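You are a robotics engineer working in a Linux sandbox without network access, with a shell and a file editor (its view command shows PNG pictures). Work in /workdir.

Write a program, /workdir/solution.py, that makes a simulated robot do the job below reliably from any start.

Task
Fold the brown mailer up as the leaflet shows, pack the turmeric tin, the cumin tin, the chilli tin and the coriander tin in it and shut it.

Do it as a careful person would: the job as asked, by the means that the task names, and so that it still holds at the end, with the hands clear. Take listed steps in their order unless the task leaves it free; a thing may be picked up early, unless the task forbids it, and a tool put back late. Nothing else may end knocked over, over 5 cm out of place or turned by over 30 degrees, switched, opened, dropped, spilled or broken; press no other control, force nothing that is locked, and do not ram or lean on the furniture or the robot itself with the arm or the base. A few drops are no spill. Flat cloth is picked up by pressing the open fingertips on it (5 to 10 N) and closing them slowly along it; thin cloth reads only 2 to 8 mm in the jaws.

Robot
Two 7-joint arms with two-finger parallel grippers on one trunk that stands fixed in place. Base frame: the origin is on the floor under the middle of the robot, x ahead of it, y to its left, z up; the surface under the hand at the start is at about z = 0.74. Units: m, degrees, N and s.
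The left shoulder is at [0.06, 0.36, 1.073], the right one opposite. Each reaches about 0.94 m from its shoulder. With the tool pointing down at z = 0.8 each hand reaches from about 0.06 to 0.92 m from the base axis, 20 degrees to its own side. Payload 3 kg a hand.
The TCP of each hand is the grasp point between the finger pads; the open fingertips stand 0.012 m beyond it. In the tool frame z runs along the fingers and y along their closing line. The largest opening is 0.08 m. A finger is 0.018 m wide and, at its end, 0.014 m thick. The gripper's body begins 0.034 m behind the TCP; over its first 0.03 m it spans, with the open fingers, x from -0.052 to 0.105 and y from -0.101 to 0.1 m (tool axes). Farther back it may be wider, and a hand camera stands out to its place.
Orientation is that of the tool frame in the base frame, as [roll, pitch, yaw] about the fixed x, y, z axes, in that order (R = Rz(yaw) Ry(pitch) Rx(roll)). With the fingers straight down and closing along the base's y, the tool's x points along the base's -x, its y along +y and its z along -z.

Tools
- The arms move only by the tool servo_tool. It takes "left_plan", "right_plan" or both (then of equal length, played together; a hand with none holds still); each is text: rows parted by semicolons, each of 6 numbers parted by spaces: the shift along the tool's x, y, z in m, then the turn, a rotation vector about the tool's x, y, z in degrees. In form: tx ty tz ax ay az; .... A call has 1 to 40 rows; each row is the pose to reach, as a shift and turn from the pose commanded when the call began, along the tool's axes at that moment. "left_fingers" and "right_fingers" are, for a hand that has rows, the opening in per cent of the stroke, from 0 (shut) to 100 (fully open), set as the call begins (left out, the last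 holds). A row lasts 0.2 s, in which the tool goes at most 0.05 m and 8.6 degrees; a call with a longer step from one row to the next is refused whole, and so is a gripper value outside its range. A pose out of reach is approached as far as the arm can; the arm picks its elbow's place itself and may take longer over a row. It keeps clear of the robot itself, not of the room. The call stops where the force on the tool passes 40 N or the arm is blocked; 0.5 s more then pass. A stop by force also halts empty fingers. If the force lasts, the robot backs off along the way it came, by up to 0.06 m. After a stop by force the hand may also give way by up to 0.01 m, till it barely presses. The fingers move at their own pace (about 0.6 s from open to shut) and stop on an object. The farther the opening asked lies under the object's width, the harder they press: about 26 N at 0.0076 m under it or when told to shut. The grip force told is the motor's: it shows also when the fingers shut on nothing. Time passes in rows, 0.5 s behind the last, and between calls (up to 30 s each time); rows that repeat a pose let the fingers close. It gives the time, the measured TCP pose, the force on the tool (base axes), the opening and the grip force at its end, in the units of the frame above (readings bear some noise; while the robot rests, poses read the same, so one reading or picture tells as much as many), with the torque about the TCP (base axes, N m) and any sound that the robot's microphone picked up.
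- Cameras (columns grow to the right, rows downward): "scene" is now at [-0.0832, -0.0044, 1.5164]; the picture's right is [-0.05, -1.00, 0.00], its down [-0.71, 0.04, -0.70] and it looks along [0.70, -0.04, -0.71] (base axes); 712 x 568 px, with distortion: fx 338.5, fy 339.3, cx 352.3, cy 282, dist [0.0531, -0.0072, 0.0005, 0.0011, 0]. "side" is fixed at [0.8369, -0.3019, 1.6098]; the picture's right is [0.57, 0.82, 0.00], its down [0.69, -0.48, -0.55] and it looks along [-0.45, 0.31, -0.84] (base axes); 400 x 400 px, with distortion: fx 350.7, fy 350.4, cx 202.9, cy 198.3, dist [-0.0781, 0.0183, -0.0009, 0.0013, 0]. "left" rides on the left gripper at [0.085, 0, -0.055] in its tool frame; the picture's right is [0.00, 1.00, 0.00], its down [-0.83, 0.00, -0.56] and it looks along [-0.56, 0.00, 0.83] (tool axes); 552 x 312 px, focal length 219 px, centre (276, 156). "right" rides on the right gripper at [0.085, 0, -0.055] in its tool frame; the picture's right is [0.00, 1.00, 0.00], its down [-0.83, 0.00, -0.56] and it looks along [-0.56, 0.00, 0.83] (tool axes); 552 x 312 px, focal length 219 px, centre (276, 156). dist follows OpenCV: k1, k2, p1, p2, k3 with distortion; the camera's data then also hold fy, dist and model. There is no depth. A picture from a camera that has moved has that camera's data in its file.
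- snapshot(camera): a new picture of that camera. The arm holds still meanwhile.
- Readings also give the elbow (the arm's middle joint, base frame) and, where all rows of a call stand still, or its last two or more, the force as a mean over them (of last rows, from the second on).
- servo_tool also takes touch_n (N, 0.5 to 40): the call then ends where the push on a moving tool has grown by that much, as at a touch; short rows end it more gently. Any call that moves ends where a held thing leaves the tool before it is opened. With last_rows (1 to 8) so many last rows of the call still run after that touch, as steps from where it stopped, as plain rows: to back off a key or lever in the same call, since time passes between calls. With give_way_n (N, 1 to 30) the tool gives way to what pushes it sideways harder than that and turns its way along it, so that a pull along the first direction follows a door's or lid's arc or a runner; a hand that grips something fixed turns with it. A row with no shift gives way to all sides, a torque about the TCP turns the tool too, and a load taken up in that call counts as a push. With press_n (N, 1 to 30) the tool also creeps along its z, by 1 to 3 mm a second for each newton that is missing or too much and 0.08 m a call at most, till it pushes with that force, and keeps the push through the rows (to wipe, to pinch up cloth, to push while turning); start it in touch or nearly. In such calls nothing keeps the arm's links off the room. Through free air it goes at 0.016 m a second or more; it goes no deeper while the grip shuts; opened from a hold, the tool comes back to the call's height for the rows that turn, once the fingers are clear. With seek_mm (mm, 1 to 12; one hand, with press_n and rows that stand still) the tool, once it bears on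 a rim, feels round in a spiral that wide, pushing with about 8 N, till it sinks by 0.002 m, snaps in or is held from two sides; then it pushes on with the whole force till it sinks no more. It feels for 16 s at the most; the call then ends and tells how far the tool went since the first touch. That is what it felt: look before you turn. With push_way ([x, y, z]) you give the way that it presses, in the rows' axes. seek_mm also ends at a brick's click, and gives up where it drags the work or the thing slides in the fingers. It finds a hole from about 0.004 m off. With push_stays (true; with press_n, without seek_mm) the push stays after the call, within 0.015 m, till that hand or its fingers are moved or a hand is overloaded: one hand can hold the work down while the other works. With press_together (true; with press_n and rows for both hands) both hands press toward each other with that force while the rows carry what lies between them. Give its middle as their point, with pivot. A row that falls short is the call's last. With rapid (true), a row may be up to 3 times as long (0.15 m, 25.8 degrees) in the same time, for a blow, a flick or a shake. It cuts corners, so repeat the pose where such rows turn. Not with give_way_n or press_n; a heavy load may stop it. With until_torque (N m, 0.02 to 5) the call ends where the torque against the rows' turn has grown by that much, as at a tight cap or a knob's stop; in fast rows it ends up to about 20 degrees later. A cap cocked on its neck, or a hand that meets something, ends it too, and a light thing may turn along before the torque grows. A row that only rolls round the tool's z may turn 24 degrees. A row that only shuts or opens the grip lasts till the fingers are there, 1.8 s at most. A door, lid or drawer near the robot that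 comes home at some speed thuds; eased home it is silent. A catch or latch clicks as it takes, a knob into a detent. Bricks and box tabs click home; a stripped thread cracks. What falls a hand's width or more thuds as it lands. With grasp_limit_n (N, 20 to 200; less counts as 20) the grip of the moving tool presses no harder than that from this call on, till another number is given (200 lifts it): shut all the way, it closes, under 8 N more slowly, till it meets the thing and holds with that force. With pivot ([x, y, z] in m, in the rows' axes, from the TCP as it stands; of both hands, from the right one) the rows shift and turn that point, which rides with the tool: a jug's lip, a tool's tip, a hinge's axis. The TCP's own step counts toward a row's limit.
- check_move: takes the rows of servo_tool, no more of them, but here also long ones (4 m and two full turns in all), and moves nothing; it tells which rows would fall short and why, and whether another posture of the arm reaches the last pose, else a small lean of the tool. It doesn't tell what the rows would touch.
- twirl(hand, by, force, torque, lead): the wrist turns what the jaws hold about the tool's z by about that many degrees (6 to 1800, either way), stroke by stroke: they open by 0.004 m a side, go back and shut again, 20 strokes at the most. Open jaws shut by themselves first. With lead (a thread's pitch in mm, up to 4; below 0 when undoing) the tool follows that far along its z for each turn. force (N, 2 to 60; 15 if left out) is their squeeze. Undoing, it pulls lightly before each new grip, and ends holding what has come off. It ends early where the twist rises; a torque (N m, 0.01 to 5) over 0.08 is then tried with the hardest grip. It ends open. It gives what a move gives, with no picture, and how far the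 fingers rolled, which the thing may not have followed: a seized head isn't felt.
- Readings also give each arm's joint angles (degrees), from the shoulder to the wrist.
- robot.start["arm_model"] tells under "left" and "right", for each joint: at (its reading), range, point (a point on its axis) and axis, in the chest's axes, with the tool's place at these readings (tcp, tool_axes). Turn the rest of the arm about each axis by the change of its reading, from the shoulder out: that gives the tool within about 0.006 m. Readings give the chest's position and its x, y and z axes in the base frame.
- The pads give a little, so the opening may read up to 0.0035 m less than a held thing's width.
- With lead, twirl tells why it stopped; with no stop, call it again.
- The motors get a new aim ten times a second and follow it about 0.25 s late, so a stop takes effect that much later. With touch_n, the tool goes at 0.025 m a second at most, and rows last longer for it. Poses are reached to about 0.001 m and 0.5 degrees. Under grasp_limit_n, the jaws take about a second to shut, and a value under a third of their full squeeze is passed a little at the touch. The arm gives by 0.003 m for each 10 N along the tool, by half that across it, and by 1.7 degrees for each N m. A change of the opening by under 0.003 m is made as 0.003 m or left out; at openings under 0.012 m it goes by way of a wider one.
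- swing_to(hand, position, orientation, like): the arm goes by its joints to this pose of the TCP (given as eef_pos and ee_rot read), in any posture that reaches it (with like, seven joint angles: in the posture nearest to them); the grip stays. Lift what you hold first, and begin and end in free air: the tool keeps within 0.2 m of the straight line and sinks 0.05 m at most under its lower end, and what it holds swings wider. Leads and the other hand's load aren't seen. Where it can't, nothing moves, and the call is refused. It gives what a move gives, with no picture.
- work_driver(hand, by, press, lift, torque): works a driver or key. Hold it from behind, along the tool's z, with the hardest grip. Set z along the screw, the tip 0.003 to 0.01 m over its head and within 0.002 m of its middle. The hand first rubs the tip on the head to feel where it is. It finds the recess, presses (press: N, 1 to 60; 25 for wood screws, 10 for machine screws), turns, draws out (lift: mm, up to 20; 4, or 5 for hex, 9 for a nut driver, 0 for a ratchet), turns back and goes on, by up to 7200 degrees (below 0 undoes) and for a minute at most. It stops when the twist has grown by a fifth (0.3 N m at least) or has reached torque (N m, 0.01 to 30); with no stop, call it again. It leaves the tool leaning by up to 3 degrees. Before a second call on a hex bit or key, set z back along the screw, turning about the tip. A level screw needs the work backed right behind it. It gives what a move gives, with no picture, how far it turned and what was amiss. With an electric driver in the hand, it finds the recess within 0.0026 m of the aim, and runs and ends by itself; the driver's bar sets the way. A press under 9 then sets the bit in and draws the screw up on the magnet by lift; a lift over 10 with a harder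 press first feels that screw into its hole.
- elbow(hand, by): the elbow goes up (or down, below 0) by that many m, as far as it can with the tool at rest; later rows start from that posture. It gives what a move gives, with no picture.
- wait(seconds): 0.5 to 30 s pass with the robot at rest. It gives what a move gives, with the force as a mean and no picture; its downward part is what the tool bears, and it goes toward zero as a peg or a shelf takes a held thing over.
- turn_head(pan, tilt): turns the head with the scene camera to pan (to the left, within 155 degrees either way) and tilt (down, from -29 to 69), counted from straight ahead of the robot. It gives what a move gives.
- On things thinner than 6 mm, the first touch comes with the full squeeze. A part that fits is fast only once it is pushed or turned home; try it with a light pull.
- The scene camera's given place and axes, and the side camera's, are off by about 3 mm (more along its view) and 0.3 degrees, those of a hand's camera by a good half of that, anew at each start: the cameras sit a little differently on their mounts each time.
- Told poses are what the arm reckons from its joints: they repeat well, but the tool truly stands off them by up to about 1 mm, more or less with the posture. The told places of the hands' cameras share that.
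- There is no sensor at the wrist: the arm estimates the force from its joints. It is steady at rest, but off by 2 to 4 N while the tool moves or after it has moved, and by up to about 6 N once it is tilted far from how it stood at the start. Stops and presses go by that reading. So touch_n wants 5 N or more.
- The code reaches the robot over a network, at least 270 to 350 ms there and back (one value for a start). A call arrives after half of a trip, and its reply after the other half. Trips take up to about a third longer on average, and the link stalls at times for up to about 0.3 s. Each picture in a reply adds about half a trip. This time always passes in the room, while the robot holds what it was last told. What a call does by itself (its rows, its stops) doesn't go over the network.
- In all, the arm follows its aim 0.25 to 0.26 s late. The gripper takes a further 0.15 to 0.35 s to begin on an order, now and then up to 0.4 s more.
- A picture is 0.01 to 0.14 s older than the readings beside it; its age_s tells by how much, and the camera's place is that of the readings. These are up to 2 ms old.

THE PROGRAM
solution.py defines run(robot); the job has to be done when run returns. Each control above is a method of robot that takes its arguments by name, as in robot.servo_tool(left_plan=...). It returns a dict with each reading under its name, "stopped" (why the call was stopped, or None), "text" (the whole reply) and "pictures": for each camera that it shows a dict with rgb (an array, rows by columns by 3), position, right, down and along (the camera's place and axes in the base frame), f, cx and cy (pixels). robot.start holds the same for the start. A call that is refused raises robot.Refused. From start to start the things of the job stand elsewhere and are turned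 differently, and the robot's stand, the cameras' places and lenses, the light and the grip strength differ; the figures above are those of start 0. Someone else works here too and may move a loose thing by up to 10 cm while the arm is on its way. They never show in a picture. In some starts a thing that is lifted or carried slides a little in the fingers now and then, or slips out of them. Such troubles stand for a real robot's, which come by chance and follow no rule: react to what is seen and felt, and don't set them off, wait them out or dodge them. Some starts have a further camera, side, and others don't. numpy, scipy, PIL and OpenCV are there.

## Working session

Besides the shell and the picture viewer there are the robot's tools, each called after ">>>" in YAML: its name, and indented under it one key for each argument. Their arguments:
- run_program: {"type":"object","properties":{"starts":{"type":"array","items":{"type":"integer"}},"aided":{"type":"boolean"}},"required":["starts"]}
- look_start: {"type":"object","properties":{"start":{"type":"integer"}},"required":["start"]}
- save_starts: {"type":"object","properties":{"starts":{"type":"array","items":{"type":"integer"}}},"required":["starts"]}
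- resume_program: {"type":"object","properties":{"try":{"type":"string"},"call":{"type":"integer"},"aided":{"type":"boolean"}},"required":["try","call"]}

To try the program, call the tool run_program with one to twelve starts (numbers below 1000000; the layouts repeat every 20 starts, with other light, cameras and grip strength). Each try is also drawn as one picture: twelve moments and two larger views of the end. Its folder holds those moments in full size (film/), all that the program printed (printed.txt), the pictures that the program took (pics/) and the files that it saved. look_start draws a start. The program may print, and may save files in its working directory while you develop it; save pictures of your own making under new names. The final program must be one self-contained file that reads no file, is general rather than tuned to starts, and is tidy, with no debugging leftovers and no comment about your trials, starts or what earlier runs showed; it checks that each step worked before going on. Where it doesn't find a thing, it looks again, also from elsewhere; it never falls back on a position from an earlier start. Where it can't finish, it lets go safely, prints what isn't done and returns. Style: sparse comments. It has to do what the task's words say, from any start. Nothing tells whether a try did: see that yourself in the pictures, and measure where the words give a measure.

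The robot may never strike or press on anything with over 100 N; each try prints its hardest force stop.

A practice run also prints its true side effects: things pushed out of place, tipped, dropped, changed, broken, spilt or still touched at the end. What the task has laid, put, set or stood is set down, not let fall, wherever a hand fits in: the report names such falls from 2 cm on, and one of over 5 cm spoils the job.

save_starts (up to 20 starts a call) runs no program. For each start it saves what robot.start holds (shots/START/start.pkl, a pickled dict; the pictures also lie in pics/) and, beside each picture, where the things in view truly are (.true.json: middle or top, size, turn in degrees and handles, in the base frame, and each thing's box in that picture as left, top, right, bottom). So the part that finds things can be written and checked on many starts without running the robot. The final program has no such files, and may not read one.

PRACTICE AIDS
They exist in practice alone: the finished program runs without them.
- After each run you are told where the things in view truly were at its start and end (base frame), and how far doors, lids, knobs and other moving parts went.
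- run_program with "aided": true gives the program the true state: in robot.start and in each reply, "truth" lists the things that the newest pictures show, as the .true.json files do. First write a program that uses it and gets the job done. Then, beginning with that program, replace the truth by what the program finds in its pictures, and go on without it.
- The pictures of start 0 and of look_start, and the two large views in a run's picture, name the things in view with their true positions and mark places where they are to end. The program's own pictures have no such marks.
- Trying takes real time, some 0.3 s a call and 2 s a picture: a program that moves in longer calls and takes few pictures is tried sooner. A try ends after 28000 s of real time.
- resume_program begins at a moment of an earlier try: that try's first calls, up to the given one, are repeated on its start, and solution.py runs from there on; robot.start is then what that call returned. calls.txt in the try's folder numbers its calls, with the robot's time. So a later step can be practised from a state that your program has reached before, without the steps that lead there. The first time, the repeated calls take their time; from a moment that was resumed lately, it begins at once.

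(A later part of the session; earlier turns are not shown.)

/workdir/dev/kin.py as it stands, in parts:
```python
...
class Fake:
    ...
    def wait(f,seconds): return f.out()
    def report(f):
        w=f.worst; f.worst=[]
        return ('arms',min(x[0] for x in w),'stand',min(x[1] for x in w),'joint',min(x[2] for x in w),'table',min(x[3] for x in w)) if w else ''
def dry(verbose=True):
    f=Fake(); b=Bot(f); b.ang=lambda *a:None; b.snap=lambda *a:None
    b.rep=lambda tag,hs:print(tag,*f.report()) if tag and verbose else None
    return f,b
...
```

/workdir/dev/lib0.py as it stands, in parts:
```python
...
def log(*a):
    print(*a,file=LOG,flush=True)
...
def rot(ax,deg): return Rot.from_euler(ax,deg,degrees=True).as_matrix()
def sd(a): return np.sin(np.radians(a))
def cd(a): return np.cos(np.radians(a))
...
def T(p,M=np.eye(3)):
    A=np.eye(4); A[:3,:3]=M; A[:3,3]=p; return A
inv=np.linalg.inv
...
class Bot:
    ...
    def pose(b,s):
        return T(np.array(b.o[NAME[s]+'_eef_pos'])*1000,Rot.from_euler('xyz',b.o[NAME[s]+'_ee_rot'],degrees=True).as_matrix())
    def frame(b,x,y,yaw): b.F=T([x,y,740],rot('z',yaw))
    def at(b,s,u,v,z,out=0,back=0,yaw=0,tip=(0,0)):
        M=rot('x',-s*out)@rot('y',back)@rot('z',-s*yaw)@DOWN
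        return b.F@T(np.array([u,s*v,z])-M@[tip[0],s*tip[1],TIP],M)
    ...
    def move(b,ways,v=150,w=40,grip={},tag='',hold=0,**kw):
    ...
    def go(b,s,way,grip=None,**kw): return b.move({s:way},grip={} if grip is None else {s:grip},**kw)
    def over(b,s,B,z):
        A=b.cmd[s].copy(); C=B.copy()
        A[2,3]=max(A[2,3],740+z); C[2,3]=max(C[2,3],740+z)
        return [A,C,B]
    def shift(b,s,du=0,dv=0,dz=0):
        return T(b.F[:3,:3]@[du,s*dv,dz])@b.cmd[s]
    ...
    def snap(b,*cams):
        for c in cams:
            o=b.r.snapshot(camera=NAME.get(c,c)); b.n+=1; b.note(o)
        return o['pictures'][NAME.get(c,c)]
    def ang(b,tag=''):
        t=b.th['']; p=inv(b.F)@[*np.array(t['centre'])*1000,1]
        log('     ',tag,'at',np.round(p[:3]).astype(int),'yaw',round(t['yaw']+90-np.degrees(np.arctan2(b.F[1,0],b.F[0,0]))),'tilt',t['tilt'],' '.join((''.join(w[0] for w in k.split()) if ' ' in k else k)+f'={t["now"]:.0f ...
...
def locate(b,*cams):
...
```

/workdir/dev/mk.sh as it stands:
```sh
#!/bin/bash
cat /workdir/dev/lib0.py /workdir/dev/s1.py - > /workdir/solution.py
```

```bash
cd /workdir
cat > dev/s1.py <<'E'
def world(b,s,x,y,z,**k):
    F=b.F; b.frame(0,0,0); B=b.at(s,x,y,z,**k); b.F=F; return B
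def home(b,s,yaw=45,z=130,lift=True):
    B=world(b,s,520,270,z,yaw=yaw)
    b.go(s,b.over(s,B,z if lift else 0),v=200)
def press(b,s,u,v,way=None,grip=None,depth=-3,**kw):
    B=b.at(s,u,v,8,**kw)
    b.go(s,b.over(s,B,way) if way else B,grip=grip,v=200)
    b.go(s,b.at(s,u,v,4,**kw),v=10)
    b.go(s,b.at(s,u,v,depth,**kw),v=3,tag='press')
def wall_arc(b,s,a,r,v,back=0,du=0,dz=0,out=0):
    return b.at(s,-54-r*cd(a)-1.3*sd(a)+du,v,1.3+r*sd(a)-1.3*cd(a)+dz,back=back,out=out,tip=(-9,0))
def raise_front(b,s,vl=55,hu=-2,hv=45,hb=25,ho=0,top=108):
    k=dict(back=-16,tip=(-9,0))
    b.go(s,[b.at(s,-120,vl,70)],grip=0,v=200)
    b.go(s,[b.at(s,-118,vl,10,**k),b.at(s,-112,vl,-14,**k)],v=60,tag='down')
    press(b,-s,hu,hv,way=70,grip=70,back=hb,out=ho,yaw=180,tip=(9,0),depth=-4)
    b.go(s,b.at(s,-103,vl,-14,**k),v=8,tag='under')
    b.go(s,[wall_arc(b,s,a,54.5,vl,-16,5.5,-14+a/15) for a in range(0,41,5)],v=25,tag='40'); b.ang()
    b.go(s,[wall_arc(b,s,a,54.5,vl,-16,5.5,-14+a/15) for a in range(45,61,5)]+[wall_arc(b,s,a,42,vl,-16) for a in range(72,top+1,6)],v=40,tag='top'); b.ang()
    b.wait(3)
    b.go(s,[wall_arc(b,s,a,42,vl,-16) for a in range(top-12,40,-12)]+[b.at(s,-115,vl,70)],v=80,tag='off'); b.ang()
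    home(b,-s,yaw=90,z=90); home(b,s)
E
cat > /tmp/d.py <<'E'
import sys; sys.path.insert(0,'dev')
from kin import *
exec(open('dev/s1.py').read())
for kw in (dict(),dict(hb=30,ho=10,hv=50,vl=65)):
  print(kw)
  for xe in (230,390):
    for yaw in (-36,0,36):
      for y in (-80,0,80):
        f,b=dry(False); s=R; vl=kw.get('vl',55)
        b.frame(xe-15+108.5*cd(yaw)-vl*sd(yaw),y,yaw)
        home(b,L,yaw=130); home(b,R); f.report()
        b.wait=lambda t:print(xe,yaw,y,*f.report(),f.q[R].round())
        raise_front(b,s,**kw)
E
python3 /tmp/d.py
```

```text
{}
230 -36 -80 arms (1, 'bulge', 'l6') stand 13 joint (-47, 7, 'r') table (12, 'cam') [ 43.   9.   7. 160. -61.  20. 146.]
230 -36 0 arms (2, 'bulge', 'l6') stand 13 joint (-32, 7, 'r') table (12, 'cam') [ 59.  15.   1. 150. -45.  23. 139.]
230 -36 80 arms (4, 'bulge', 'l6') stand 13 joint (-23, 7, 'r') table (12, 'cam') [ 67.  22.  -0. 137. -34.  29. 133.]
230 0 -80 arms (24, 'box', 'body') stand 13 joint (-5, 4, 'r') table (12, 'cam') [-66. -20. 122. 174. -13. -14.  71.]
230 0 0 arms (17, 'bulge', 'l7') stand 13 joint (-40, 7, 'r') table (12, 'cam') [ 49.  13.   0. 155. -82.  12. 129.]
230 0 80 arms (11, 'bulge', 'l7') stand 13 joint (-21, 7, 'r') table (12, 'cam') [ 65.  18.  -7. 146. -58.  14. 116.]
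230 36 -80 arms (-15, 'fore2', 'fore') stand 13 joint (-25, 6, 'r') table (12, 'cam') [ 73.  16. -25. 180.  -6. -30.  19.]
230 36 0 arms (17, 'bulge', 'l7') stand 13 joint (-7, 6, 'r') table (12, 'cam') [-84. -19. 139. 170. -18. -20.  40.]
230 36 80 arms (10, 'bulge', 'l7') stand 13 joint (-34, 7, 'r') table (12, 'cam') [ 70.  19. -19. 146. -93.  -1. 111.]
390 -36 -80 arms (1, 'fore2', 'l6') stand 106 joint (-7, 7, 'r') table (12, 'cam') [ 57.  20. -20. 146. -39.  14. 112.]
390 -36 0 arms (3, 'fore2', 'l6top') stand 106 joint (-2, 7, 'r') table (12, 'cam') [ 60.  24. -14. 136. -29.  21. 111.]
390 -36 80 arms (6, 'fore2', 'l6top') stand 106 joint (1, 7, 'r') table (12, 'cam') [ 63.  30. -11. 124. -23.  28. 110.]
390 0 -80 arms (23, 'bulge', 'l7') stand 83 joint (10, 6, 'r') table (12, 'cam') [ 62.  22. -35. 152. -47.  -6.  78.]
390 0 0 arms (16, 'bulge', 'l7') stand 83 joint (22, 4, 'r') table (12, 'cam') [ 59.  23. -22. 144. -40.   2.  79.]
390 0 80 arms (11, 'bulge', 'l7') stand 83 joint (25, 7, 'r') table (12, 'cam') [ 59.  27. -14. 134. -33.  10.  79.]
390 36 -80 arms (24, 'box', 'body') stand 106 joint (1, 6, 'r') table (12, 'cam') [ 24.  18.   3. 160.  -7. -14.  -3.]
390 36 0 arms (24, 'box', 'body') stand 106 joint (6, 6, 'r') table (12, 'cam') [ 43.  21.  -9. 152. -21.  -9.  21.]
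390 36 80 arms (21, 'bulge', 'l7') stand 106 joint (14, 6, 'r') table (12, 'cam') [ 49.  25.  -7. 142. -27.  -3.  33.]
{'hb': 30, 'ho': 10, 'hv': 50, 'vl': 65}
230 -36 -80 arms (44, 'box', 'body') stand 13 joint (-49, 7, 'r') table (2, 'cam') [ 40.   9.   9. 161. -63.  19. 147.]
230 -36 0 arms (44, 'box', 'body') stand 13 joint (-34, 7, 'r') table (2, 'cam') [ 58.  14.   1. 151. -46.  23. 139.]
230 -36 80 arms (44, 'box', 'body') stand 13 joint (-24, 7, 'r') table (2, 'cam') [ 66.  21.  -0. 139. -35.  28. 134.]
230 0 -80 arms (44, 'box', 'body') stand 13 joint (-7, 4, 'r') table (2, 'cam') [-67. -20. 121. 176. -13. -16.  70.]
230 0 0 arms (44, 'box', 'body') stand 13 joint (-42, 7, 'r') table (2, 'cam') [ 45.  12.   3. 156. -85.  12. 131.]
230 0 80 arms (44, 'box', 'body') stand 13 joint (-24, 7, 'r') table (2, 'cam') [ 64.  17.  -7. 148. -61.  13. 117.]
230 36 -80 arms (-14, 'fore2', 'fore') stand 13 joint (-27, 6, 'r') table (2, 'cam') [ 71.  16. -25. 181.  -7. -31.  18.]
230 36 0 arms (44, 'box', 'body') stand 13 joint (-9, 6, 'r') table (2, 'cam') [-82. -19. 136. 171. -21. -21.  42.]
230 36 80 arms (44, 'box', 'body') stand 13 joint (-34, 7, 'r') table (2, 'cam') [ 66.  19. -15. 146. -98.  -0. 114.]
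390 -36 -80 arms (44, 'box', 'body') stand 106 joint (-7, 7, 'r') table (2, 'cam') [ 56.  19. -20. 147. -40.  14. 112.]
390 -36 0 arms (44, 'box', 'body') stand 106 joint (-2, 7, 'r') table (2, 'cam') [ 60.  24. -15. 137. -30.  20. 111.]
390 -36 80 arms (28, 'bulge', 'l6top') stand 106 joint (1, 7, 'r') table (2, 'cam') [ 63.  30. -11. 125. -23.  27. 110.]
390 0 -80 arms (44, 'box', 'body') stand 83 joint (8, 6, 'r') table (2, 'cam') [ 62.  22. -37. 153. -48.  -7.  77.]
390 0 0 arms (44, 'box', 'body') stand 83 joint (21, 4, 'r') table (2, 'cam') [ 59.  23. -24. 145. -41.   1.  79.]
390 0 80 arms (44, 'box', 'body') stand 83 joint (25, 7, 'r') table (2, 'cam') [ 59.  26. -15. 135. -34.   9.  79.]
390 36 -80 arms (44, 'box', 'body') stand 106 joint (0, 6, 'r') table (2, 'cam') [ 21.  18.   5. 161.  -5. -14.  -6.]
390 36 0 arms (44, 'box', 'body') stand 106 joint (6, 6, 'r') table (2, 'cam') [ 42.  21.  -8. 153. -20. -10.  19.]
390 36 80 arms (44, 'box', 'body') stand 106 joint (13, 6, 'r') table (2, 'cam') [ 48.  25.  -8. 143. -26.  -4.  32.]
```

```bash
cd /workdir; python3 - <<'E'
s=open('dev/s1.py').read()
s=s[:s.index('def raise_front')]+'''EDGE={16:382,8:234,7:340,14:385}
def drag(b,s,xe,vl):
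    for _ in range(4):
        d=xe-18-(b.F@[-108.5,-s*-vl,0,1])[0]
        if abs(d)<6: break
        press(b,-s,25,0,way=60,grip=80,depth=0)
        B=b.cmd[-s].copy(); B[0,3]+=d/.74
        b.go(-s,B,v=30); b.go(-s,b.shift(-s,dz=50)); locate(b,'scene','side',-s)
def raise_front(b,s,vl=60,hu=-2,hv=50,hb=25,ho=8,top=108):
    home(b,-s,yaw=130,z=70)
    b.go(s,[b.at(s,-120,vl,70)],grip=0,v=200)
    b.go(s,[b.at(s,-114,vl,-20,tip=(-9,0))],v=60,tag='down')
    press(b,-s,hu,hv,way=60,grip=60,back=hb,out=ho,yaw=180,tip=(9,0),depth=-4)
    b.go(s,b.at(s,-108,vl,-20,tip=(-9,0)),v=8,tag='under',hold=2)
    for lo,hi in((0,10),(15,25),(30,45)):
        b.go(s,[wall_arc(b,s,a,54.5,vl,0,0.5,-20+a/8) for a in range(lo,hi+1,5)],v=15,tag=str(hi),press_n=9,push_way=[-1,0,0]); b.ang()
        b.cmd[s]=b.pose(s)
    b.go(s,[wall_arc(b,s,a,54.5,vl,0,0.5,-14) for a in range(50,81,10)]+[wall_arc(b,s,a,42,vl) for a in range(90,top+1,6)],v=40,tag='top'); b.ang()
    b.wait(3)
    b.go(s,[wall_arc(b,s,a,42,vl) for a in range(top-12,80,-12)]+[b.at(s,-120,vl,36),b.at(s,-120,vl,70)],v=80,tag='off'); b.ang()
    home(b,-s,yaw=90,z=90); home(b,s)
'''
open('dev/s1.py','w').write(s)
E
dev/mk.sh <<'E'
def main(b):
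    home(b,L); home(b,R)
    locate(b,'scene','side')
    xe=382 if b.F[0,3]>500 else 234
    drag(b,R,xe,60)
    raise_front(b,R)
    locate(b,'scene','side')
E
cat > dev/lg.sh <<'E'
#!/bin/bash
for d in $(ls -d /workdir/runs/*/ | tail -${1:-1}); do echo "== $(basename $d)"; cut -c1-400 $d/log.txt; done
E
```

```text
(no output)
```

>>> run_program:
  starts: [16,8]
  aided: true

```text
start 16: the program ran to its end; ended at 75 s after 37 calls; force stops 0; side effects: none; picture: runs/020_start16/film.png
truly, at the start (base frame, m): brown mailer middle [0.543, -0.066, 0.741], turned -85.0 degrees; turmeric tin middle [0.774, 0.264, 0.753], turned -173.0 degrees; brown mailer inside top [0.547, -0.066, 0.743], turned -85.0 degrees; cumin tin middle [0.598, 0.202, 0.753], turned 79.0 degrees; chilli tin middle [0.719, -0.32, 0.753], turned 66.0 degrees; coriander tin middle [0.746, -0.246, 0.753], turned -160.0 degrees; brown mailer right front ear middle [0.473, -0.186, 0.741], turned to -0.0 degrees (shut 90.0, open 0.0); brown mailer right inner wall middle [0.559, -0.248, 0.741], turned to 0.0 degrees (shut 90.0, open 0.0); brown mailer right wall top middle [0.556, -0.218, 0.741], turned to 0.0 degrees (shut 90.0, open 0.0); brown mailer right outer wall middle [0.553, -0.187, 0.741], turned to -0.0 degrees (shut 90.0, open 0.0); brown mailer left inner wall middle [0.527, 0.115, 0.741], turned to 0.0 degrees (shut 90.0, open 0.0); brown mailer left wall top middle [0.53, 0.085, 0.741], turned to 0.0 degrees (shut 90.0, open 0.0); brown mailer left outer wall middle [0.533, 0.054, 0.741], turned to -0.0 degrees (shut 90.0, open 0.0); brown mailer left back ear middle [0.613, 0.054, 0.741], turned to 0.0 degrees (shut 90.0, open 0.0); brown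 mailer front wall middle [0.462, -0.073, 0.741], turned to 0.0 degrees (shut 90.0, open 0.0); brown mailer right back ear middle [0.633, -0.173, 0.741], turned to 0.0 degrees (shut 90.0, open 0.0)
truly, at the end (base frame, m): brown mailer middle [0.474, -0.068, 0.741], turned -81.0 degrees; turmeric tin middle [0.774, 0.264, 0.753], turned -173.0 degrees; brown mailer inside top [0.478, -0.068, 0.743], turned -81.0 degrees; cumin tin middle [0.598, 0.202, 0.753], turned 79.0 degrees; chilli tin middle [0.719, -0.32, 0.753], turned 66.0 degrees; coriander tin middle [0.746, -0.246, 0.753], turned -160.0 degrees; brown mailer right inner wall middle [0.503, -0.248, 0.742], turned to 0.1 degrees (shut 90.0, open 0.0); brown mailer right wall top middle [0.498, -0.218, 0.742], turned to 0.1 degrees (shut 90.0, open 0.0); brown mailer right outer wall middle [0.493, -0.188, 0.742], turned to 0.1 degrees (shut 90.0, open 0.0); brown mailer right back ear middle [0.571, -0.168, 0.742], turned to 0.0 degrees (shut 90.0, open 0.0); brown mailer right front ear middle [0.413, -0.193, 0.742], turned to 0.0 degrees (shut 90.0, open 0.0); brown mailer left inner wall middle [0.445, 0.112, 0.743], turned to -0.0 degrees (shut 90.0, open 0.0); brown mailer left wall top middle [0.45, 0.082, 0.742], turned to -0.0 degrees (shut 90.0, open 0.0); brown mailer right lid wing middle [0.65, -0.143, 0.742], turned to 0.0 degrees (shut 90.0, open 0.0); brown mailer left back ear middle [0.535, 0.057, 0.742], turned to 1.4 degrees (shut 90.0, open 0.0); brown mailer left outer wall middle [0.455, 0.051, 0.742], turned to 0.9 degrees (shut 90.0, open 0.0)
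truly, parts that move: brown mailer right front ear turns from 90 (shut) to 0 (open) degrees: -0 at the start, -0 to -0 on the way, 0 at the end; brown mailer right inner wall turns from 90 (shut) to 0 (open) degrees: 0 at the start, 0 to 0.1 on the way, 0.1 at the end; brown mailer right wall top turns from 90 (shut) to 0 (open) degrees: 0 at the start, 0 to 0.1 on the way, 0.1 at the end; brown mailer right outer wall turns from 90 (shut) to 0 (open) degrees: -0 at the start, -0 to 0.1 on the way, 0.1 at the end; brown mailer left inner wall turns from 90 (shut) to 0 (open) degrees: 0 at the start, 0 to 0 on the way, -0 at the end; brown mailer left wall top turns from 90 (shut) to 0 (open) degrees: 0 at the start, 0 to 0 on the way, -0 at the end; brown mailer left outer wall turns from 90 (shut) to 0 (open) degrees: -0 at the start, -0 to 1.6 on the way, 0.9 at the end; brown mailer left back ear turns from 90 (shut) to 0 (open) degrees: 0 at the start, 0 to 1.5 on the way, 1.4 at the end

start 8: the program ran to its end; ended at 65 s after 29 calls; force stops 0; side effects: none; picture: runs/020_start8/film.png
truly, at the start (base frame, m): brown mailer middle [0.36, -0.059, 0.741], turned -74.0 degrees; turmeric tin middle [0.498, 0.28, 0.753], turned 157.0 degrees; brown mailer inside top [0.363, -0.058, 0.743], turned -74.0 degrees; cumin tin middle [0.472, 0.191, 0.753], turned 104.0 degrees; chilli tin middle [0.506, -0.215, 0.753], turned -12.0 degrees; coriander tin middle [0.645, -0.335, 0.753], turned -128.0 degrees; brown mailer left lid wing middle [0.488, 0.083, 0.741], turned to 0.0 degrees (shut 90.0, open 0.0); brown mailer left back ear middle [0.406, 0.072, 0.741], turned to 0.0 degrees (shut 90.0, open 0.0); brown mailer tuck flap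 middle [0.589, 0.005, 0.741], turned to -0.0 degrees (shut 90.0, open 0.0); brown mailer right inner wall middle [0.409, -0.235, 0.741], turned to 0.0 degrees (shut 90.0, open 0.0); leaflet middle [0.735, -0.014, 0.887], turned -89.0 degrees; brown mailer lid middle [0.515, -0.016, 0.741], turned to -0.0 degrees (shut 90.0, open 0.0); brown mailer left inner wall middle [0.311, 0.116, 0.741], turned to 0.0 degrees (shut 90.0, open 0.0); brown mailer right wall top middle [0.401, -0.205, 0.741], turned to 0.0 degrees (shut 90.0, open 0.0); brown mailer left wall top middle [0.319, 0.087, 0.741], turned to 0.0 degrees (shut 90.0, open 0.0); brown mailer right back ear middle [0.467, -0.147, 0.741], turned to 0.0 degrees (shut 90.0, open 0.0)
truly, at the end (base frame, m): brown mailer middle [0.314, -0.061, 0.741], turned -71.0 degrees; turmeric tin middle [0.498, 0.28, 0.753], turned 157.0 degrees; brown mailer inside top [0.318, -0.059, 0.743], turned -71.0 degrees; cumin tin middle [0.472, 0.191, 0.753], turned 104.0 degrees; chilli tin middle [0.506, -0.215, 0.753], turned -12.0 degrees; coriander tin middle [0.645, -0.335, 0.753], turned -128.0 degrees; brown mailer front wall middle [0.247, -0.083, 0.763], turned to 52.6 degrees (shut 90.0, open 0.0); brown mailer right front ear middle [0.284, -0.191, 0.762], turned to 0.0 degrees (shut 90.0, open 0.0); brown mailer right outer wall middle [0.353, -0.175, 0.742], turned to 0.0 degrees (shut 90.0, open 0.0); brown mailer right wall top middle [0.363, -0.204, 0.742], turned to -0.0 degrees (shut 90.0, open 0.0); brown mailer left front ear middle [0.211, 0.024, 0.762], turned to 0.0 degrees (shut 90.0, open 0.0); brown mailer right inner wall middle [0.372, -0.233, 0.742], turned to -0.0 degrees (shut 90.0, open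 0.0); brown mailer left lid wing middle [0.435, 0.088, 0.742], turned to 1.4 degrees (shut 90.0, open 0.0); brown mailer left outer wall middle [0.275, 0.054, 0.742], turned to 0.9 degrees (shut 90.0, open 0.0); brown mailer back wall middle [0.391, -0.034, 0.742], turned to 0.0 degrees (shut 90.0, open 0.0); brown mailer right back ear middle [0.426, -0.142, 0.742], turned to 0.0 degrees (shut 90.0, open 0.0)
truly, parts that move: brown mailer left lid wing turns from 90 (shut) to 0 (open) degrees: 0 at the start, 0 to 1.4 on the way, 1.4 at the end; brown mailer left back ear turns from 90 (shut) to 0 (open) degrees: 0 at the start, 0 to 4.2 on the way, 1.4 at the end; brown mailer tuck flap turns from 90 (shut) to 0 (open) degrees: -0 at the start, -0 to -0 on the way, -0 at the end; brown mailer right inner wall turns from 90 (shut) to 0 (open) degrees: 0 at the start, 0 to 0 on the way, -0 at the end; brown mailer lid turns from 90 (shut) to 0 (open) degrees: -0 at the start, -0 to -0 on the way, -0 at the end; brown mailer left inner wall turns from 90 (shut) to 0 (open) degrees: 0 at the start, 0 to 0 on the way, -0 at the end; brown mailer right wall top turns from 90 (shut) to 0 (open) degrees: 0 at the start, 0 to 0 on the way, -0 at the end; brown mailer left wall top turns from 90 (shut) to 0 (open) degrees: 0 at the start, 0 to 0 on the way, -0 at the end
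```

```bash
cd /workdir; dev/lg.sh 2
```

```text
== 020_start16
frame 542.9 -66.1 5.0
       at [0 0 1] yaw 0 tilt 0 
[7] press t=13 l F[-1  2  9] w79.9  
frame 477.2 -69.6 6.1
       at [0 0 2] yaw 0 tilt 0 
[15] press t=25 l F[0 2 7] w79.9  
frame 466.8 -70.0 6.2
       at [0 0 1] yaw 0 tilt 0 
[23] down t=39 r F[1 3 1] w0.0  
[26] press t=48 l F[-4  0 30] w59.5 ERR[-0.4 -1.   9.9] 1.6  
[27] under t=50 r F[-1  2  0] w0.0  
[28] 10 t=51 r F[-3 -1 -4] w0.0 ERR[ 3.9 -0.4 -1.1] 0.4  
       at [4 1 2] yaw 1 tilt 0 fw=5
[29] 25 t=54 r F[-5  0 -3] w0.0 ERR[ 5.7  0.6 -0.2] 0.4  
       at [7 0 4] yaw 3 tilt 2 fw=6 lbe=2 low=2
[30] 45 t=56 r F[0 1 0] w0.0 ERR[22.1 -0.   2. ] 0.5  
       at [8 0 1] yaw 3 tilt 0 
[31] top t=60 r F[0 1 3] w0.0  
       at [8 0 1] yaw 3 tilt 0 
[33] off t=67 r F[-1  0 -1] w0.0  
       at [8 0 1] yaw 3 tilt 0 
frame 474.0 -68.0 9.3
       at [0 0 1] yaw 0 tilt 0 
== 020_start8
frame 360.0 -59.3 15.5
       at [0 0 1] yaw 0 tilt 0 
[7] press t=13 l F[-2  3  9] w80.1  
frame 307.0 -63.8 15.5
       at [0 0 2] yaw 0 tilt 0 
[15] down t=30 r F[-1 -2 -1] w0.0  
[18] press t=39 l F[-6  3 33] w59.8 ERR[-0.7 -1.3 10.1] 1.7  
[19] under t=41 r F[-6 -3 -1] w0.0  
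[20] 10 t=43 r F[-5 -2 -2] w0.0  
       at [2 0 2] yaw 0 tilt 0 fw=5
[21] 25 t=45 r F[-4 -2 -4] w0.0  
       at [4 1 7] yaw 1 tilt 4 fw=11 lbe=3 low=4
[22] 45 t=48 r F[-3 -1 -4] w0.0  
       at [7 1 9] yaw 2 tilt 5 fw=28 lbe=4 low=5
[23] top t=51 r F[-5 -1  4] w0.0  
       at [7 1 1] yaw 3 tilt 0 fw=95
[25] off t=58 r F[-1 -1  0] w0.0  
       at [7 1 1] yaw 3 tilt 0 fw=53
[27]  t=63 r F[ 1 -1 -1] w0.0 ERR[-268.7  195.7  -55. ] 29.6  
   !! ['right hand out of reach, approached as far as the arm can: row 1 (row 1: joint 4 at its end (1 is at the shoulder); short by 0.019 m and 0.0 degrees)', "right joints allow a turn about the tool's z of: [130.0, -190.0]"] [[-17.5, 13.6, 26.7, 143.2, -14.6, 25.4, -68.4], [-4.8, -57.3, 92.8, 173.7, 89.1, 57.0, -13.0]]
HALT
```

```bash
cd /workdir; python3 - <<'E'
s=open('dev/s1.py').read()
s=s[:s.index('def raise_front')]+'''def raise_front(b,s,vl=60,hu=-5,hv=40,hb=22,top=106,t=30,t2=25):
    def ramp(u,z,t=t): return b.at(s,u,vl,z,back=-t,yaw=180,tip=(9,0))
    def arc(a,r,du=0,dz=0,t=t): return ramp(-54-r*cd(a)-1.3*sd(a)+du,1.3+r*sd(a)-1.3*cd(a)+dz,t)
    home(b,-s,yaw=130,z=70); home(b,s,yaw=150,z=100)
    b.go(s,[b.at(s,-60,vl,80,yaw=180),ramp(-115,30)],grip=0,v=200)
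    b.go(s,ramp(-110,-10),v=60,tag='down')
    press(b,-s,hu,hv,way=60,grip=80,back=hb,yaw=180,tip=(9,0),depth=-4)
    b.go(s,ramp(-102,-10),v=10,tag='under')
    for lo,hi in((0,10),(15,25),(30,50)):
        b.go(s,[arc(a,54.5,6.5+min(a,20)/10,-10) for a in range(lo,hi+1,5)],v=25,tag=str(hi)); b.ang()
    b.go(s,[arc(a,42,t=t2) for a in range(64,top+1,6)],v=40,tag='top'); b.ang()
    b.wait(3)
    b.go(s,[arc(a,42,t=t2) for a in range(top-12,40,-12)]+[ramp(-115,40,t2),ramp(-115,75,10)],v=80,tag='off'); b.ang()
    home(b,-s,yaw=90,z=90)
    b.go(s,b.at(s,-20,vl+40,120,yaw=150),v=200); home(b,s,yaw=90)
'''
open('dev/s1.py','w').write(s)
E
cat > /tmp/d.py <<'E'
import sys; sys.path.insert(0,'dev')
from kin import *
exec(open('dev/s1.py').read())
for kw in (dict(),):
  print(kw)
  for xe in (230,390):
    for yaw in (-36,-18,0,8):
      for y in (0,60,120):
        f,b=dry(False); s=R; vl=kw.get('vl',60)
        b.frame(xe-18+108.5*cd(yaw)-vl*sd(yaw),y,yaw)
        b.wait=lambda t:print(xe,yaw,y,*f.report(),f.q[R].round(),end=' ')
        raise_front(b,s,**kw); print(f.report()[1:6:2])
E
python3 /tmp/d.py
```

```text
{}
230 -36 0 arms (5, 'bulge', 'l6') stand 9 joint (15, 4, 'r') table (9, 'box') [ 52.  16.  12. 147. -56.  35. -29.] ((10, 'bulge', 'l6'), 58, (9, 4, 'r'))
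230 -36 60 arms (5, 'bulge', 'l6') stand 9 joint (19, 4, 'r') table (9, 'box') [ 60.  22.   9. 138. -48.  38. -33.] ((11, 'bulge', 'l6'), 58, (16, 4, 'r'))
230 -36 120 arms (7, 'bulge', 'l6') stand 9 joint (23, 4, 'r') table (9, 'box') [ 65.  27.   7. 127. -43.  42. -36.] ((12, 'bulge', 'l6'), 58, (20, 4, 'r'))
230 -18 0 arms (20, 'bulge', 'l6') stand 9 joint (13, 4, 'r') table (9, 'box') [ 47.  14.  12. 152. -75.  28. -32.] ((24, 'bulge', 'l6'), 57, (9, 4, 'r'))
230 -18 60 arms (18, 'bulge', 'l6') stand 9 joint (18, 4, 'r') table (9, 'box') [ 58.  18.   6. 144. -64.  30. -38.] ((23, 'bulge', 'l6'), 57, (16, 4, 'r'))
230 -18 120 arms (17, 'bulge', 'l6') stand 9 joint (22, 4, 'l') table (9, 'box') [ 64.  24.   5. 135. -56.  33. -43.] ((23, 'bulge', 'l6'), 57, (21, 4, 'r'))
230 0 0 arms (26, 'box', 'body') stand 9 joint (11, 4, 'r') table (9, 'box') [ 40.  12.  14. 155. -97.  23. -32.] ((26, 'body', 'cam'), 56, (5, 4, 'r'))
230 0 60 arms (26, 'box', 'body') stand 9 joint (17, 4, 'r') table (9, 'box') [ 55.  16.   4. 148. -84.  23. -39.] ((26, 'body', 'cam'), 56, (14, 4, 'r'))
230 0 120 arms (24, 'bulge', 'l6') stand 9 joint (17, 4, 'l') table (9, 'box') [ 63.  21.   1. 140. -72.  24. -47.] ((26, 'body', 'cam'), 56, (16, 4, 'l'))
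230 8 0 arms (26, 'box', 'body') stand 9 joint (9, 4, 'r') table (9, 'box') [  36.   12.   16.  156. -107.   21.  -32.] ((26, 'body', 'cam'), 56, (3, 4, 'r'))
230 8 60 arms (26, 'box', 'body') stand 9 joint (16, 4, 'r') table (9, 'box') [ 54.  16.   4. 149. -94.  20. -39.] ((26, 'body', 'cam'), 56, (12, 4, 'r'))
230 8 120 arms (26, 'bulge', 'l6') stand 9 joint (14, 4, 'l') table (9, 'box') [ 63.  20.  -0. 141. -81.  20. -48.] ((26, 'body', 'cam'), 56, (14, 4, 'l'))
390 -36 0 arms (18, 'fore2', 'l6') stand 120 joint (28, 4, 'l') table (9, 'box') [ 53.  24.  -6. 134. -52.  29. -49.] ((19, 'bulge', 'cam'), 145, (27, 4, 'r'))
390 -36 60 arms (19, 'fore2', 'l6') stand 120 joint (28, 4, 'l') table (9, 'box') [ 57.  29.  -4. 125. -45.  34. -52.] ((12, 'fore2', 'l6top'), 145, (29, 4, 'r'))
390 -36 120 arms (-9, 'bulge', 'l6') stand 120 joint (28, 4, 'l') table (9, 'box') [ 59.  34.  -2. 115. -40.  39. -54.] ((1, 'bulge', 'l6'), 145, (28, 7, 'l'))
390 -18 0 arms (25, 'bulge', 'l7') stand 127 joint (28, 4, 'l') table (9, 'box') [ 54.  23. -13. 138. -69.  18. -53.] ((26, 'body', 'cam'), 148, (27, 4, 'r'))
390 -18 60 arms (24, 'bulge', 'l7') stand 127 joint (28, 4, 'l') table (9, 'box') [ 57.  27.  -9. 131. -58.  22. -59.] ((26, 'body', 'cam'), 148, (30, 4, 'l'))
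390 -18 120 arms (20, 'bulge', 'knob') stand 127 joint (28, 4, 'l') table (9, 'box') [ 58.  31.  -6. 123. -50.  27. -63.] ((21, 'bulge', 'cam'), 148, (30, 4, 'l'))
390 0 0 arms (26, 'box', 'body') stand 123 joint (26, 4, 'r') table (9, 'box') [ 58.  24. -23. 138. -93.   6. -50.] ((26, 'body', 'cam'), 144, (20, 4, 'r'))
390 0 60 arms (26, 'box', 'body') stand 123 joint (28, 4, 'l') table (9, 'box') [ 60.  26. -18. 134. -75.  10. -62.] ((26, 'body', 'cam'), 144, (28, 4, 'r'))
390 0 120 arms (25, 'bulge', 'l7') stand 123 joint (28, 4, 'l') table (9, 'box') [ 60.  30. -12. 128. -63.  15. -70.] ((26, 'body', 'cam'), 144, (30, 4, 'l'))
390 8 0 arms (26, 'box', 'body') stand 124 joint (25, 4, 'r') table (9, 'box') [  59.   25.  -25.  136. -110.    2.  -40.] ((26, 'body', 'cam'), 145, (17, 4, 'r'))
390 8 60 arms (26, 'box', 'body') stand 124 joint (28, 4, 'l') table (9, 'box') [ 65.  28. -26. 134. -84.   3. -60.] ((26, 'body', 'cam'), 145, (25, 4, 'r'))
390 8 120 arms (26, 'box', 'body') stand 124 joint (28, 4, 'l') table (9, 'box') [ 62.  30. -17. 129. -68.   9. -73.] ((26, 'body', 'cam'), 145, (30, 4, 'l'))
```

```bash
cd /workdir; python3 - <<'E'
s=open('dev/s1.py').read()
i=s.index('EDGE='); j=s.index('def raise_front')
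s=s[:i]+'''def tins(b):
    b.snap('scene','side',L,R)
    return {k:np.array(t['centre'][:2])*1000 for k,t in b.th.items() if k.endswith('tin')}
def pick(b,s,p,others,z=10):
    def room(yaw):
        d=np.array([sd(yaw)*s,cd(yaw)])
        return min([np.linalg.norm(p+k*d-o) for o in others for k in(-50,-35,35,50)]+[48])-abs(yaw-20)/30
    yaw=max(range(-60,121,15),key=room)
    b.go(s,b.over(s,world(b,s,p[0],s*p[1],z,yaw=yaw),60),grip=62,v=200)
    b.go(s,b.cmd[s],grip=0,hold=4,tag='tin')
def park(b,xe):
    P=tins(b)
    for k in sorted(P,key=lambda k:-P[k][0]):
        p=P[k]; s=1 if p[1]>0 else -1; others=[P[j] for j in P if j!=k]
        if abs(p[1])>280 and p[0]>xe+340: continue
        spots=[np.array([xe+dx,s*y]) for dx in(375,345) for y in range(290,400,10)]
        q=next(q for q in spots if min(np.linalg.norm(q-o) for o in others)>78)
        pick(b,s,p,others)
        b.go(s,b.over(s,world(b,s,q[0],s*q[1],14),45),v=150); b.go(s,b.shift(s,dz=-3.5),v=10)
        b.go(s,b.cmd[s],grip=56,hold=2); b.go(s,b.shift(s,dz=50)); P[k]=q
def drag(b,G):
    for _ in range(6):
        E=inv(b.F)@G; yaw=np.degrees(np.arctan2(E[1,0],E[0,0])); d=(G-b.F)[:2,3]
        if abs(d[0])<6 and abs(d[1])<20 and abs(yaw)<3: return
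        far=max(np.linalg.norm((E@[0,s*125,0,1])[:2]-[0,s*125]) for s in(L,R)); k=min(1,70/far)/.74
        F0=b.F; c={s:np.array([0,s*122])-.13*k*((E@[0,s*122,0,1])[:2]-[0,s*122]) for s in(L,R)}
        def at(z): return {s:b.at(s,c[s][0],s*c[s][1],z,yaw=80) for s in(L,R)}
        b.move({s:b.over(s,B,60) for s,B in at(8).items()},grip={L:0,R:0},v=200)
        b.move(at(4),v=10); b.move(at(0),v=3)
        way=[]
        for t in np.linspace(0,k,5)[1:]:
            b.F=F0@T(E[:3,3]*t,rot('z',yaw*t)); way.append(at(0))
        b.move({s:[w[s] for w in way] for s in(L,R)},v=35,tag='drag')
        b.move({s:b.shift(s,dz=70) for s in(L,R)}); locate(b,'side',L,R)
'''+s[j:]
open('dev/s1.py','w').write(s)
E
dev/mk.sh <<'E'
def main(b):
    home(b,L); home(b,R)
    locate(b,'scene','side')
    xe=382 if b.F[0,3]>500 else 234
    park(b,xe)
    drag(b,T([xe+108.5-20,60,740],rot('z',-3)))
    raise_front(b,R)
    locate(b,'scene','side')
E
```

```text
(no output)
```

>>> run_program:
  starts: [16,8]
  aided: true

```text
start 16: the program ran to its end; ended at 36 s after 23 calls; force stops 1, the hardest at 136 N; side effects: kit chilli is still touched; picture: runs/021_start16/film.png
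truly, at the start (base frame, m): brown mailer middle [0.543, -0.066, 0.741], turned -85.0 degrees; turmeric tin middle [0.774, 0.264, 0.753], turned -173.0 degrees; brown mailer inside top [0.547, -0.066, 0.743], turned -85.0 degrees; cumin tin middle [0.598, 0.202, 0.753], turned 79.0 degrees; chilli tin middle [0.719, -0.32, 0.753], turned 66.0 degrees; coriander tin middle [0.746, -0.246, 0.753], turned -160.0 degrees; brown mailer right front ear middle [0.473, -0.186, 0.741], turned to -0.0 degrees (shut 90.0, open 0.0); brown mailer right inner wall middle [0.559, -0.248, 0.741], turned to 0.0 degrees (shut 90.0, open 0.0); brown mailer right wall top middle [0.556, -0.218, 0.741], turned to 0.0 degrees (shut 90.0, open 0.0); brown mailer right outer wall middle [0.553, -0.187, 0.741], turned to -0.0 degrees (shut 90.0, open 0.0); brown mailer left inner wall middle [0.527, 0.115, 0.741], turned to 0.0 degrees (shut 90.0, open 0.0); brown mailer left wall top middle [0.53, 0.085, 0.741], turned to 0.0 degrees (shut 90.0, open 0.0); brown mailer left outer wall middle [0.533, 0.054, 0.741], turned to -0.0 degrees (shut 90.0, open 0.0); brown mailer left back ear middle [0.613, 0.054, 0.741], turned to 0.0 degrees (shut 90.0, open 0.0); brown mailer front wall middle [0.462, -0.073, 0.741], turned to 0.0 degrees (shut 90.0, open 0.0); brown mailer right back ear middle [0.633, -0.173, 0.741], turned to 0.0 degrees (shut 90.0, open 0.0)
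truly, at the end (base frame, m): brown mailer middle [0.543, -0.066, 0.741], turned -85.0 degrees; turmeric tin middle [0.758, 0.29, 0.753], turned -158.0 degrees; brown mailer inside top [0.547, -0.066, 0.743], turned -85.0 degrees; cumin tin middle [0.598, 0.202, 0.753], turned 79.0 degrees; chilli tin middle [0.713, -0.332, 0.753], turned 43.0 degrees; coriander tin middle [0.757, -0.39, 0.753], turned 170.0 degrees; brown mailer right lid wing middle [0.713, -0.154, 0.741], turned to 0.0 degrees (shut 90.0, open 0.0); brown mailer right back ear middle [0.633, -0.173, 0.741], turned to 0.0 degrees (shut 90.0, open 0.0); brown mailer right inner wall middle [0.559, -0.248, 0.741], turned to 0.0 degrees (shut 90.0, open 0.0); brown mailer right wall top middle [0.556, -0.218, 0.741], turned to 0.0 degrees (shut 90.0, open 0.0); brown mailer right outer wall middle [0.553, -0.187, 0.741], turned to -0.0 degrees (shut 90.0, open 0.0); tongs middle [0.844, 0.515, 0.775], turned -180.0 degrees; brown mailer left lid wing middle [0.696, 0.049, 0.741], turned to 0.0 degrees (shut 90.0, open 0.0); leaflet middle [0.878, -0.107, 0.887], turned -88.0 degrees; brown mailer lid middle [0.704, -0.052, 0.741], turned to -0.0 degrees (shut 90.0, open 0.0); brown mailer back wall middle [0.624, -0.059, 0.741], turned to -0.0 degrees (shut 90.0, open 0.0)
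truly, parts that move: brown mailer right front ear turns from 90 (shut) to 0 (open) degrees: -0 at the start, -0 to -0 on the way, -0 at the end; brown mailer right inner wall turns from 90 (shut) to 0 (open) degrees: 0 at the start, 0 to 0 on the way, 0 at the end; brown mailer right wall top turns from 90 (shut) to 0 (open) degrees: 0 at the start, 0 to 0 on the way, 0 at the end; brown mailer right outer wall turns from 90 (shut) to 0 (open) degrees: -0 at the start, -0 to -0 on the way, -0 at the end; brown mailer left inner wall turns from 90 (shut) to 0 (open) degrees: 0 at the start, 0 to 0 on the way, 0 at the end; brown mailer left wall top turns from 90 (shut) to 0 (open) degrees: 0 at the start, 0 to 0 on the way, 0 at the end; brown mailer left outer wall turns from 90 (shut) to 0 (open) degrees: -0 at the start, -0 to -0 on the way, -0 at the end; brown mailer left back ear turns from 90 (shut) to 0 (open) degrees: 0 at the start, 0 to 0 on the way, 0 at the end

start 8: the program ran to its end; ended at 120 s after 61 calls; force stops 0; side effects: none; picture: runs/021_start8/film.png
truly, at the start (base frame, m): brown mailer middle [0.36, -0.059, 0.741], turned -74.0 degrees; turmeric tin middle [0.498, 0.28, 0.753], turned 157.0 degrees; brown mailer inside top [0.363, -0.058, 0.743], turned -74.0 degrees; cumin tin middle [0.472, 0.191, 0.753], turned 104.0 degrees; chilli tin middle [0.506, -0.215, 0.753], turned -12.0 degrees; coriander tin middle [0.645, -0.335, 0.753], turned -128.0 degrees; brown mailer left lid wing middle [0.488, 0.083, 0.741], turned to 0.0 degrees (shut 90.0, open 0.0); brown mailer left back ear middle [0.406, 0.072, 0.741], turned to 0.0 degrees (shut 90.0, open 0.0); brown mailer tuck flap middle [0.589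, 0.005, 0.741], turned to -0.0 degrees (shut 90.0, open 0.0); brown mailer right inner wall middle [0.409, -0.235, 0.741], turned to 0.0 degrees (shut 90.0, open 0.0); leaflet middle [0.735, -0.014, 0.887], turned -89.0 degrees; brown mailer lid middle [0.515, -0.016, 0.741], turned to -0.0 degrees (shut 90.0, open 0.0); brown mailer left inner wall middle [0.311, 0.116, 0.741], turned to 0.0 degrees (shut 90.0, open 0.0); brown mailer right wall top middle [0.401, -0.205, 0.741], turned to 0.0 degrees (shut 90.0, open 0.0); brown mailer left wall top middle [0.319, 0.087, 0.741], turned to 0.0 degrees (shut 90.0, open 0.0); brown mailer right back ear middle [0.467, -0.147, 0.741], turned to 0.0 degrees (shut 90.0, open 0.0)
truly, at the end (base frame, m): brown mailer middle [0.32, 0.072, 0.742], turned -94.0 degrees; turmeric tin middle [0.608, 0.289, 0.753], turned -158.0 degrees; brown mailer inside top [0.324, 0.071, 0.743], turned -94.0 degrees; cumin tin middle [0.61, 0.37, 0.753], turned 119.0 degrees; chilli tin middle [0.58, -0.29, 0.753], turned -27.0 degrees; coriander tin middle [0.645, -0.335, 0.753], turned -128.0 degrees; brown mailer left lid wing middle [0.49, 0.161, 0.742], turned to 0.0 degrees (shut 90.0, open 0.0); brown mailer left back ear middle [0.409, 0.179, 0.742], turned to 0.2 degrees (shut 90.0, open 0.0); brown mailer left inner wall middle [0.334, 0.253, 0.742], turned to -0.1 degrees (shut 90.0, open 0.0); brown mailer left wall top middle [0.332, 0.223, 0.742], turned to -0.1 degrees (shut 90.0, open 0.0); brown mailer left outer wall middle [0.33, 0.192, 0.742], turned to 0.1 degrees (shut 90.0, open 0.0); brown mailer lid middle [0.481, 0.059, 0.742], turned to 0.1 degrees (shut 90.0, open 0.0); brown mailer tuck flap middle [0.557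, 0.053, 0.742], turned to -0.0 degrees (shut 90.0, open 0.0); brown mailer back wall middle [0.402, 0.065, 0.741], turned to 0.1 degrees (shut 90.0, open 0.0); brown mailer right lid wing middle [0.474, -0.043, 0.742], turned to 0.0 degrees (shut 90.0, open 0.0); brown mailer left front ear middle [0.261, 0.19, 0.764], turned to -0.0 degrees (shut 90.0, open 0.0)
truly, parts that move: brown mailer left lid wing turns from 90 (shut) to 0 (open) degrees: 0 at the start, 0 to 0 on the way, 0 at the end; brown mailer left back ear turns from 90 (shut) to 0 (open) degrees: 0 at the start, 0 to 0.2 on the way, 0.2 at the end; brown mailer tuck flap turns from 90 (shut) to 0 (open) degrees: -0 at the start, -0 to -0 on the way, -0 at the end; brown mailer right inner wall turns from 90 (shut) to 0 (open) degrees: 0 at the start, 0 to 0 on the way, 0 at the end; brown mailer lid turns from 90 (shut) to 0 (open) degrees: -0 at the start, -0 to 0.1 on the way, 0.1 at the end; brown mailer left inner wall turns from 90 (shut) to 0 (open) degrees: 0 at the start, -0.1 to 0 on the way, -0.1 at the end; brown mailer right wall top turns from 90 (shut) to 0 (open) degrees: 0 at the start, 0 to 0.2 on the way, 0.2 at the end; brown mailer left wall top turns from 90 (shut) to 0 (open) degrees: 0 at the start, -0.1 to 0.1 on the way, -0.1 at the end
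```

```bash
cd /workdir; dev/lg.sh 2
```

```text
== 021_start16
frame 542.9 -66.1 5.0
       at [0 0 1] yaw 0 tilt 0 
[10] tin t=14 l F[0 0 1] w38.9  
[16] tin t=25 r F[0 1 2] w38.4  
[21]  t=34 r F[-1  1  3] w62.4 ERR[-0.8  1.5 16.3] 0.3 stopped in row 5 (right hand): the force on the tool passed its limit at 136 N (the readin 
   !! ["right joints allow a turn about the tool's z of: [130.0, -260.0]", 'stops so far: 1, the hardest at 136 N', 'stopped in row 5 (right hand): the force on the tool passed its limit at 136 N (the readings are from after the stop); the commanded pose is now the measured one'] [[9.8, 45.8, -4.8, 89.7, 5.0, 44.6, 3.1], [11.3, 43.9, -8.2, 100.0, 9.0, 36.9, 13.3]]
HALT
== 021_start8
frame 360.0 -59.3 15.5
       at [0 0 1] yaw 0 tilt 0 
[10] tin t=13 r F[ 1 -1 -1] w38.7  
[16] tin t=26 l F[-2  2  3] w38.7  
[22] tin t=38 l F[-1  2  0] w38.5  
[30] drag t=58 l F[ 0 -1  9] w0.0 r F[  4 -10  10] w0.0 ERR[ 1.5 -2.2  2.6] 0.4  
frame 336.7 16.0 3.5
       at [0 0 2] yaw 0 tilt 0 
[38] drag t=69 l F[-1 -3 10] w0.0 r F[ 2 -6 11] w0.0  
frame 320.0 72.0 -4.9
       at [0 0 2] yaw 0 tilt 0 
[46] down t=84 r F[1 0 2] w0.0  
[49] press t=93 l F[-6  3 27] w80.1  
[50] under t=94 r F[-3 -1  0] w0.0  
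[51] 10 t=96 r F[-4 -1 -4] w0.0  
       at [ 0 -1  1] yaw 0 tilt 0 fw=9
[52] 25 t=97 r F[-5 -3 -5] w0.0  
       at [ 1 -1  1] yaw 1 tilt 0 fw=24
[53] 50 t=99 r F[-6 -3 -2] w0.0  
       at [ 1 -1  1] yaw 1 tilt 0 fw=49
[54] top t=102 r F[-3 -1  1] w0.0  
       at [ 1 -1  1] yaw 1 tilt 0 fw=101
[56] off t=109 r F[1 1 0] w0.0  
       at [ 1 -1  1] yaw 1 tilt 0 fw=57
frame 320.3 72.2 -4.5
       at [0 0 2] yaw 0 tilt 0 
```

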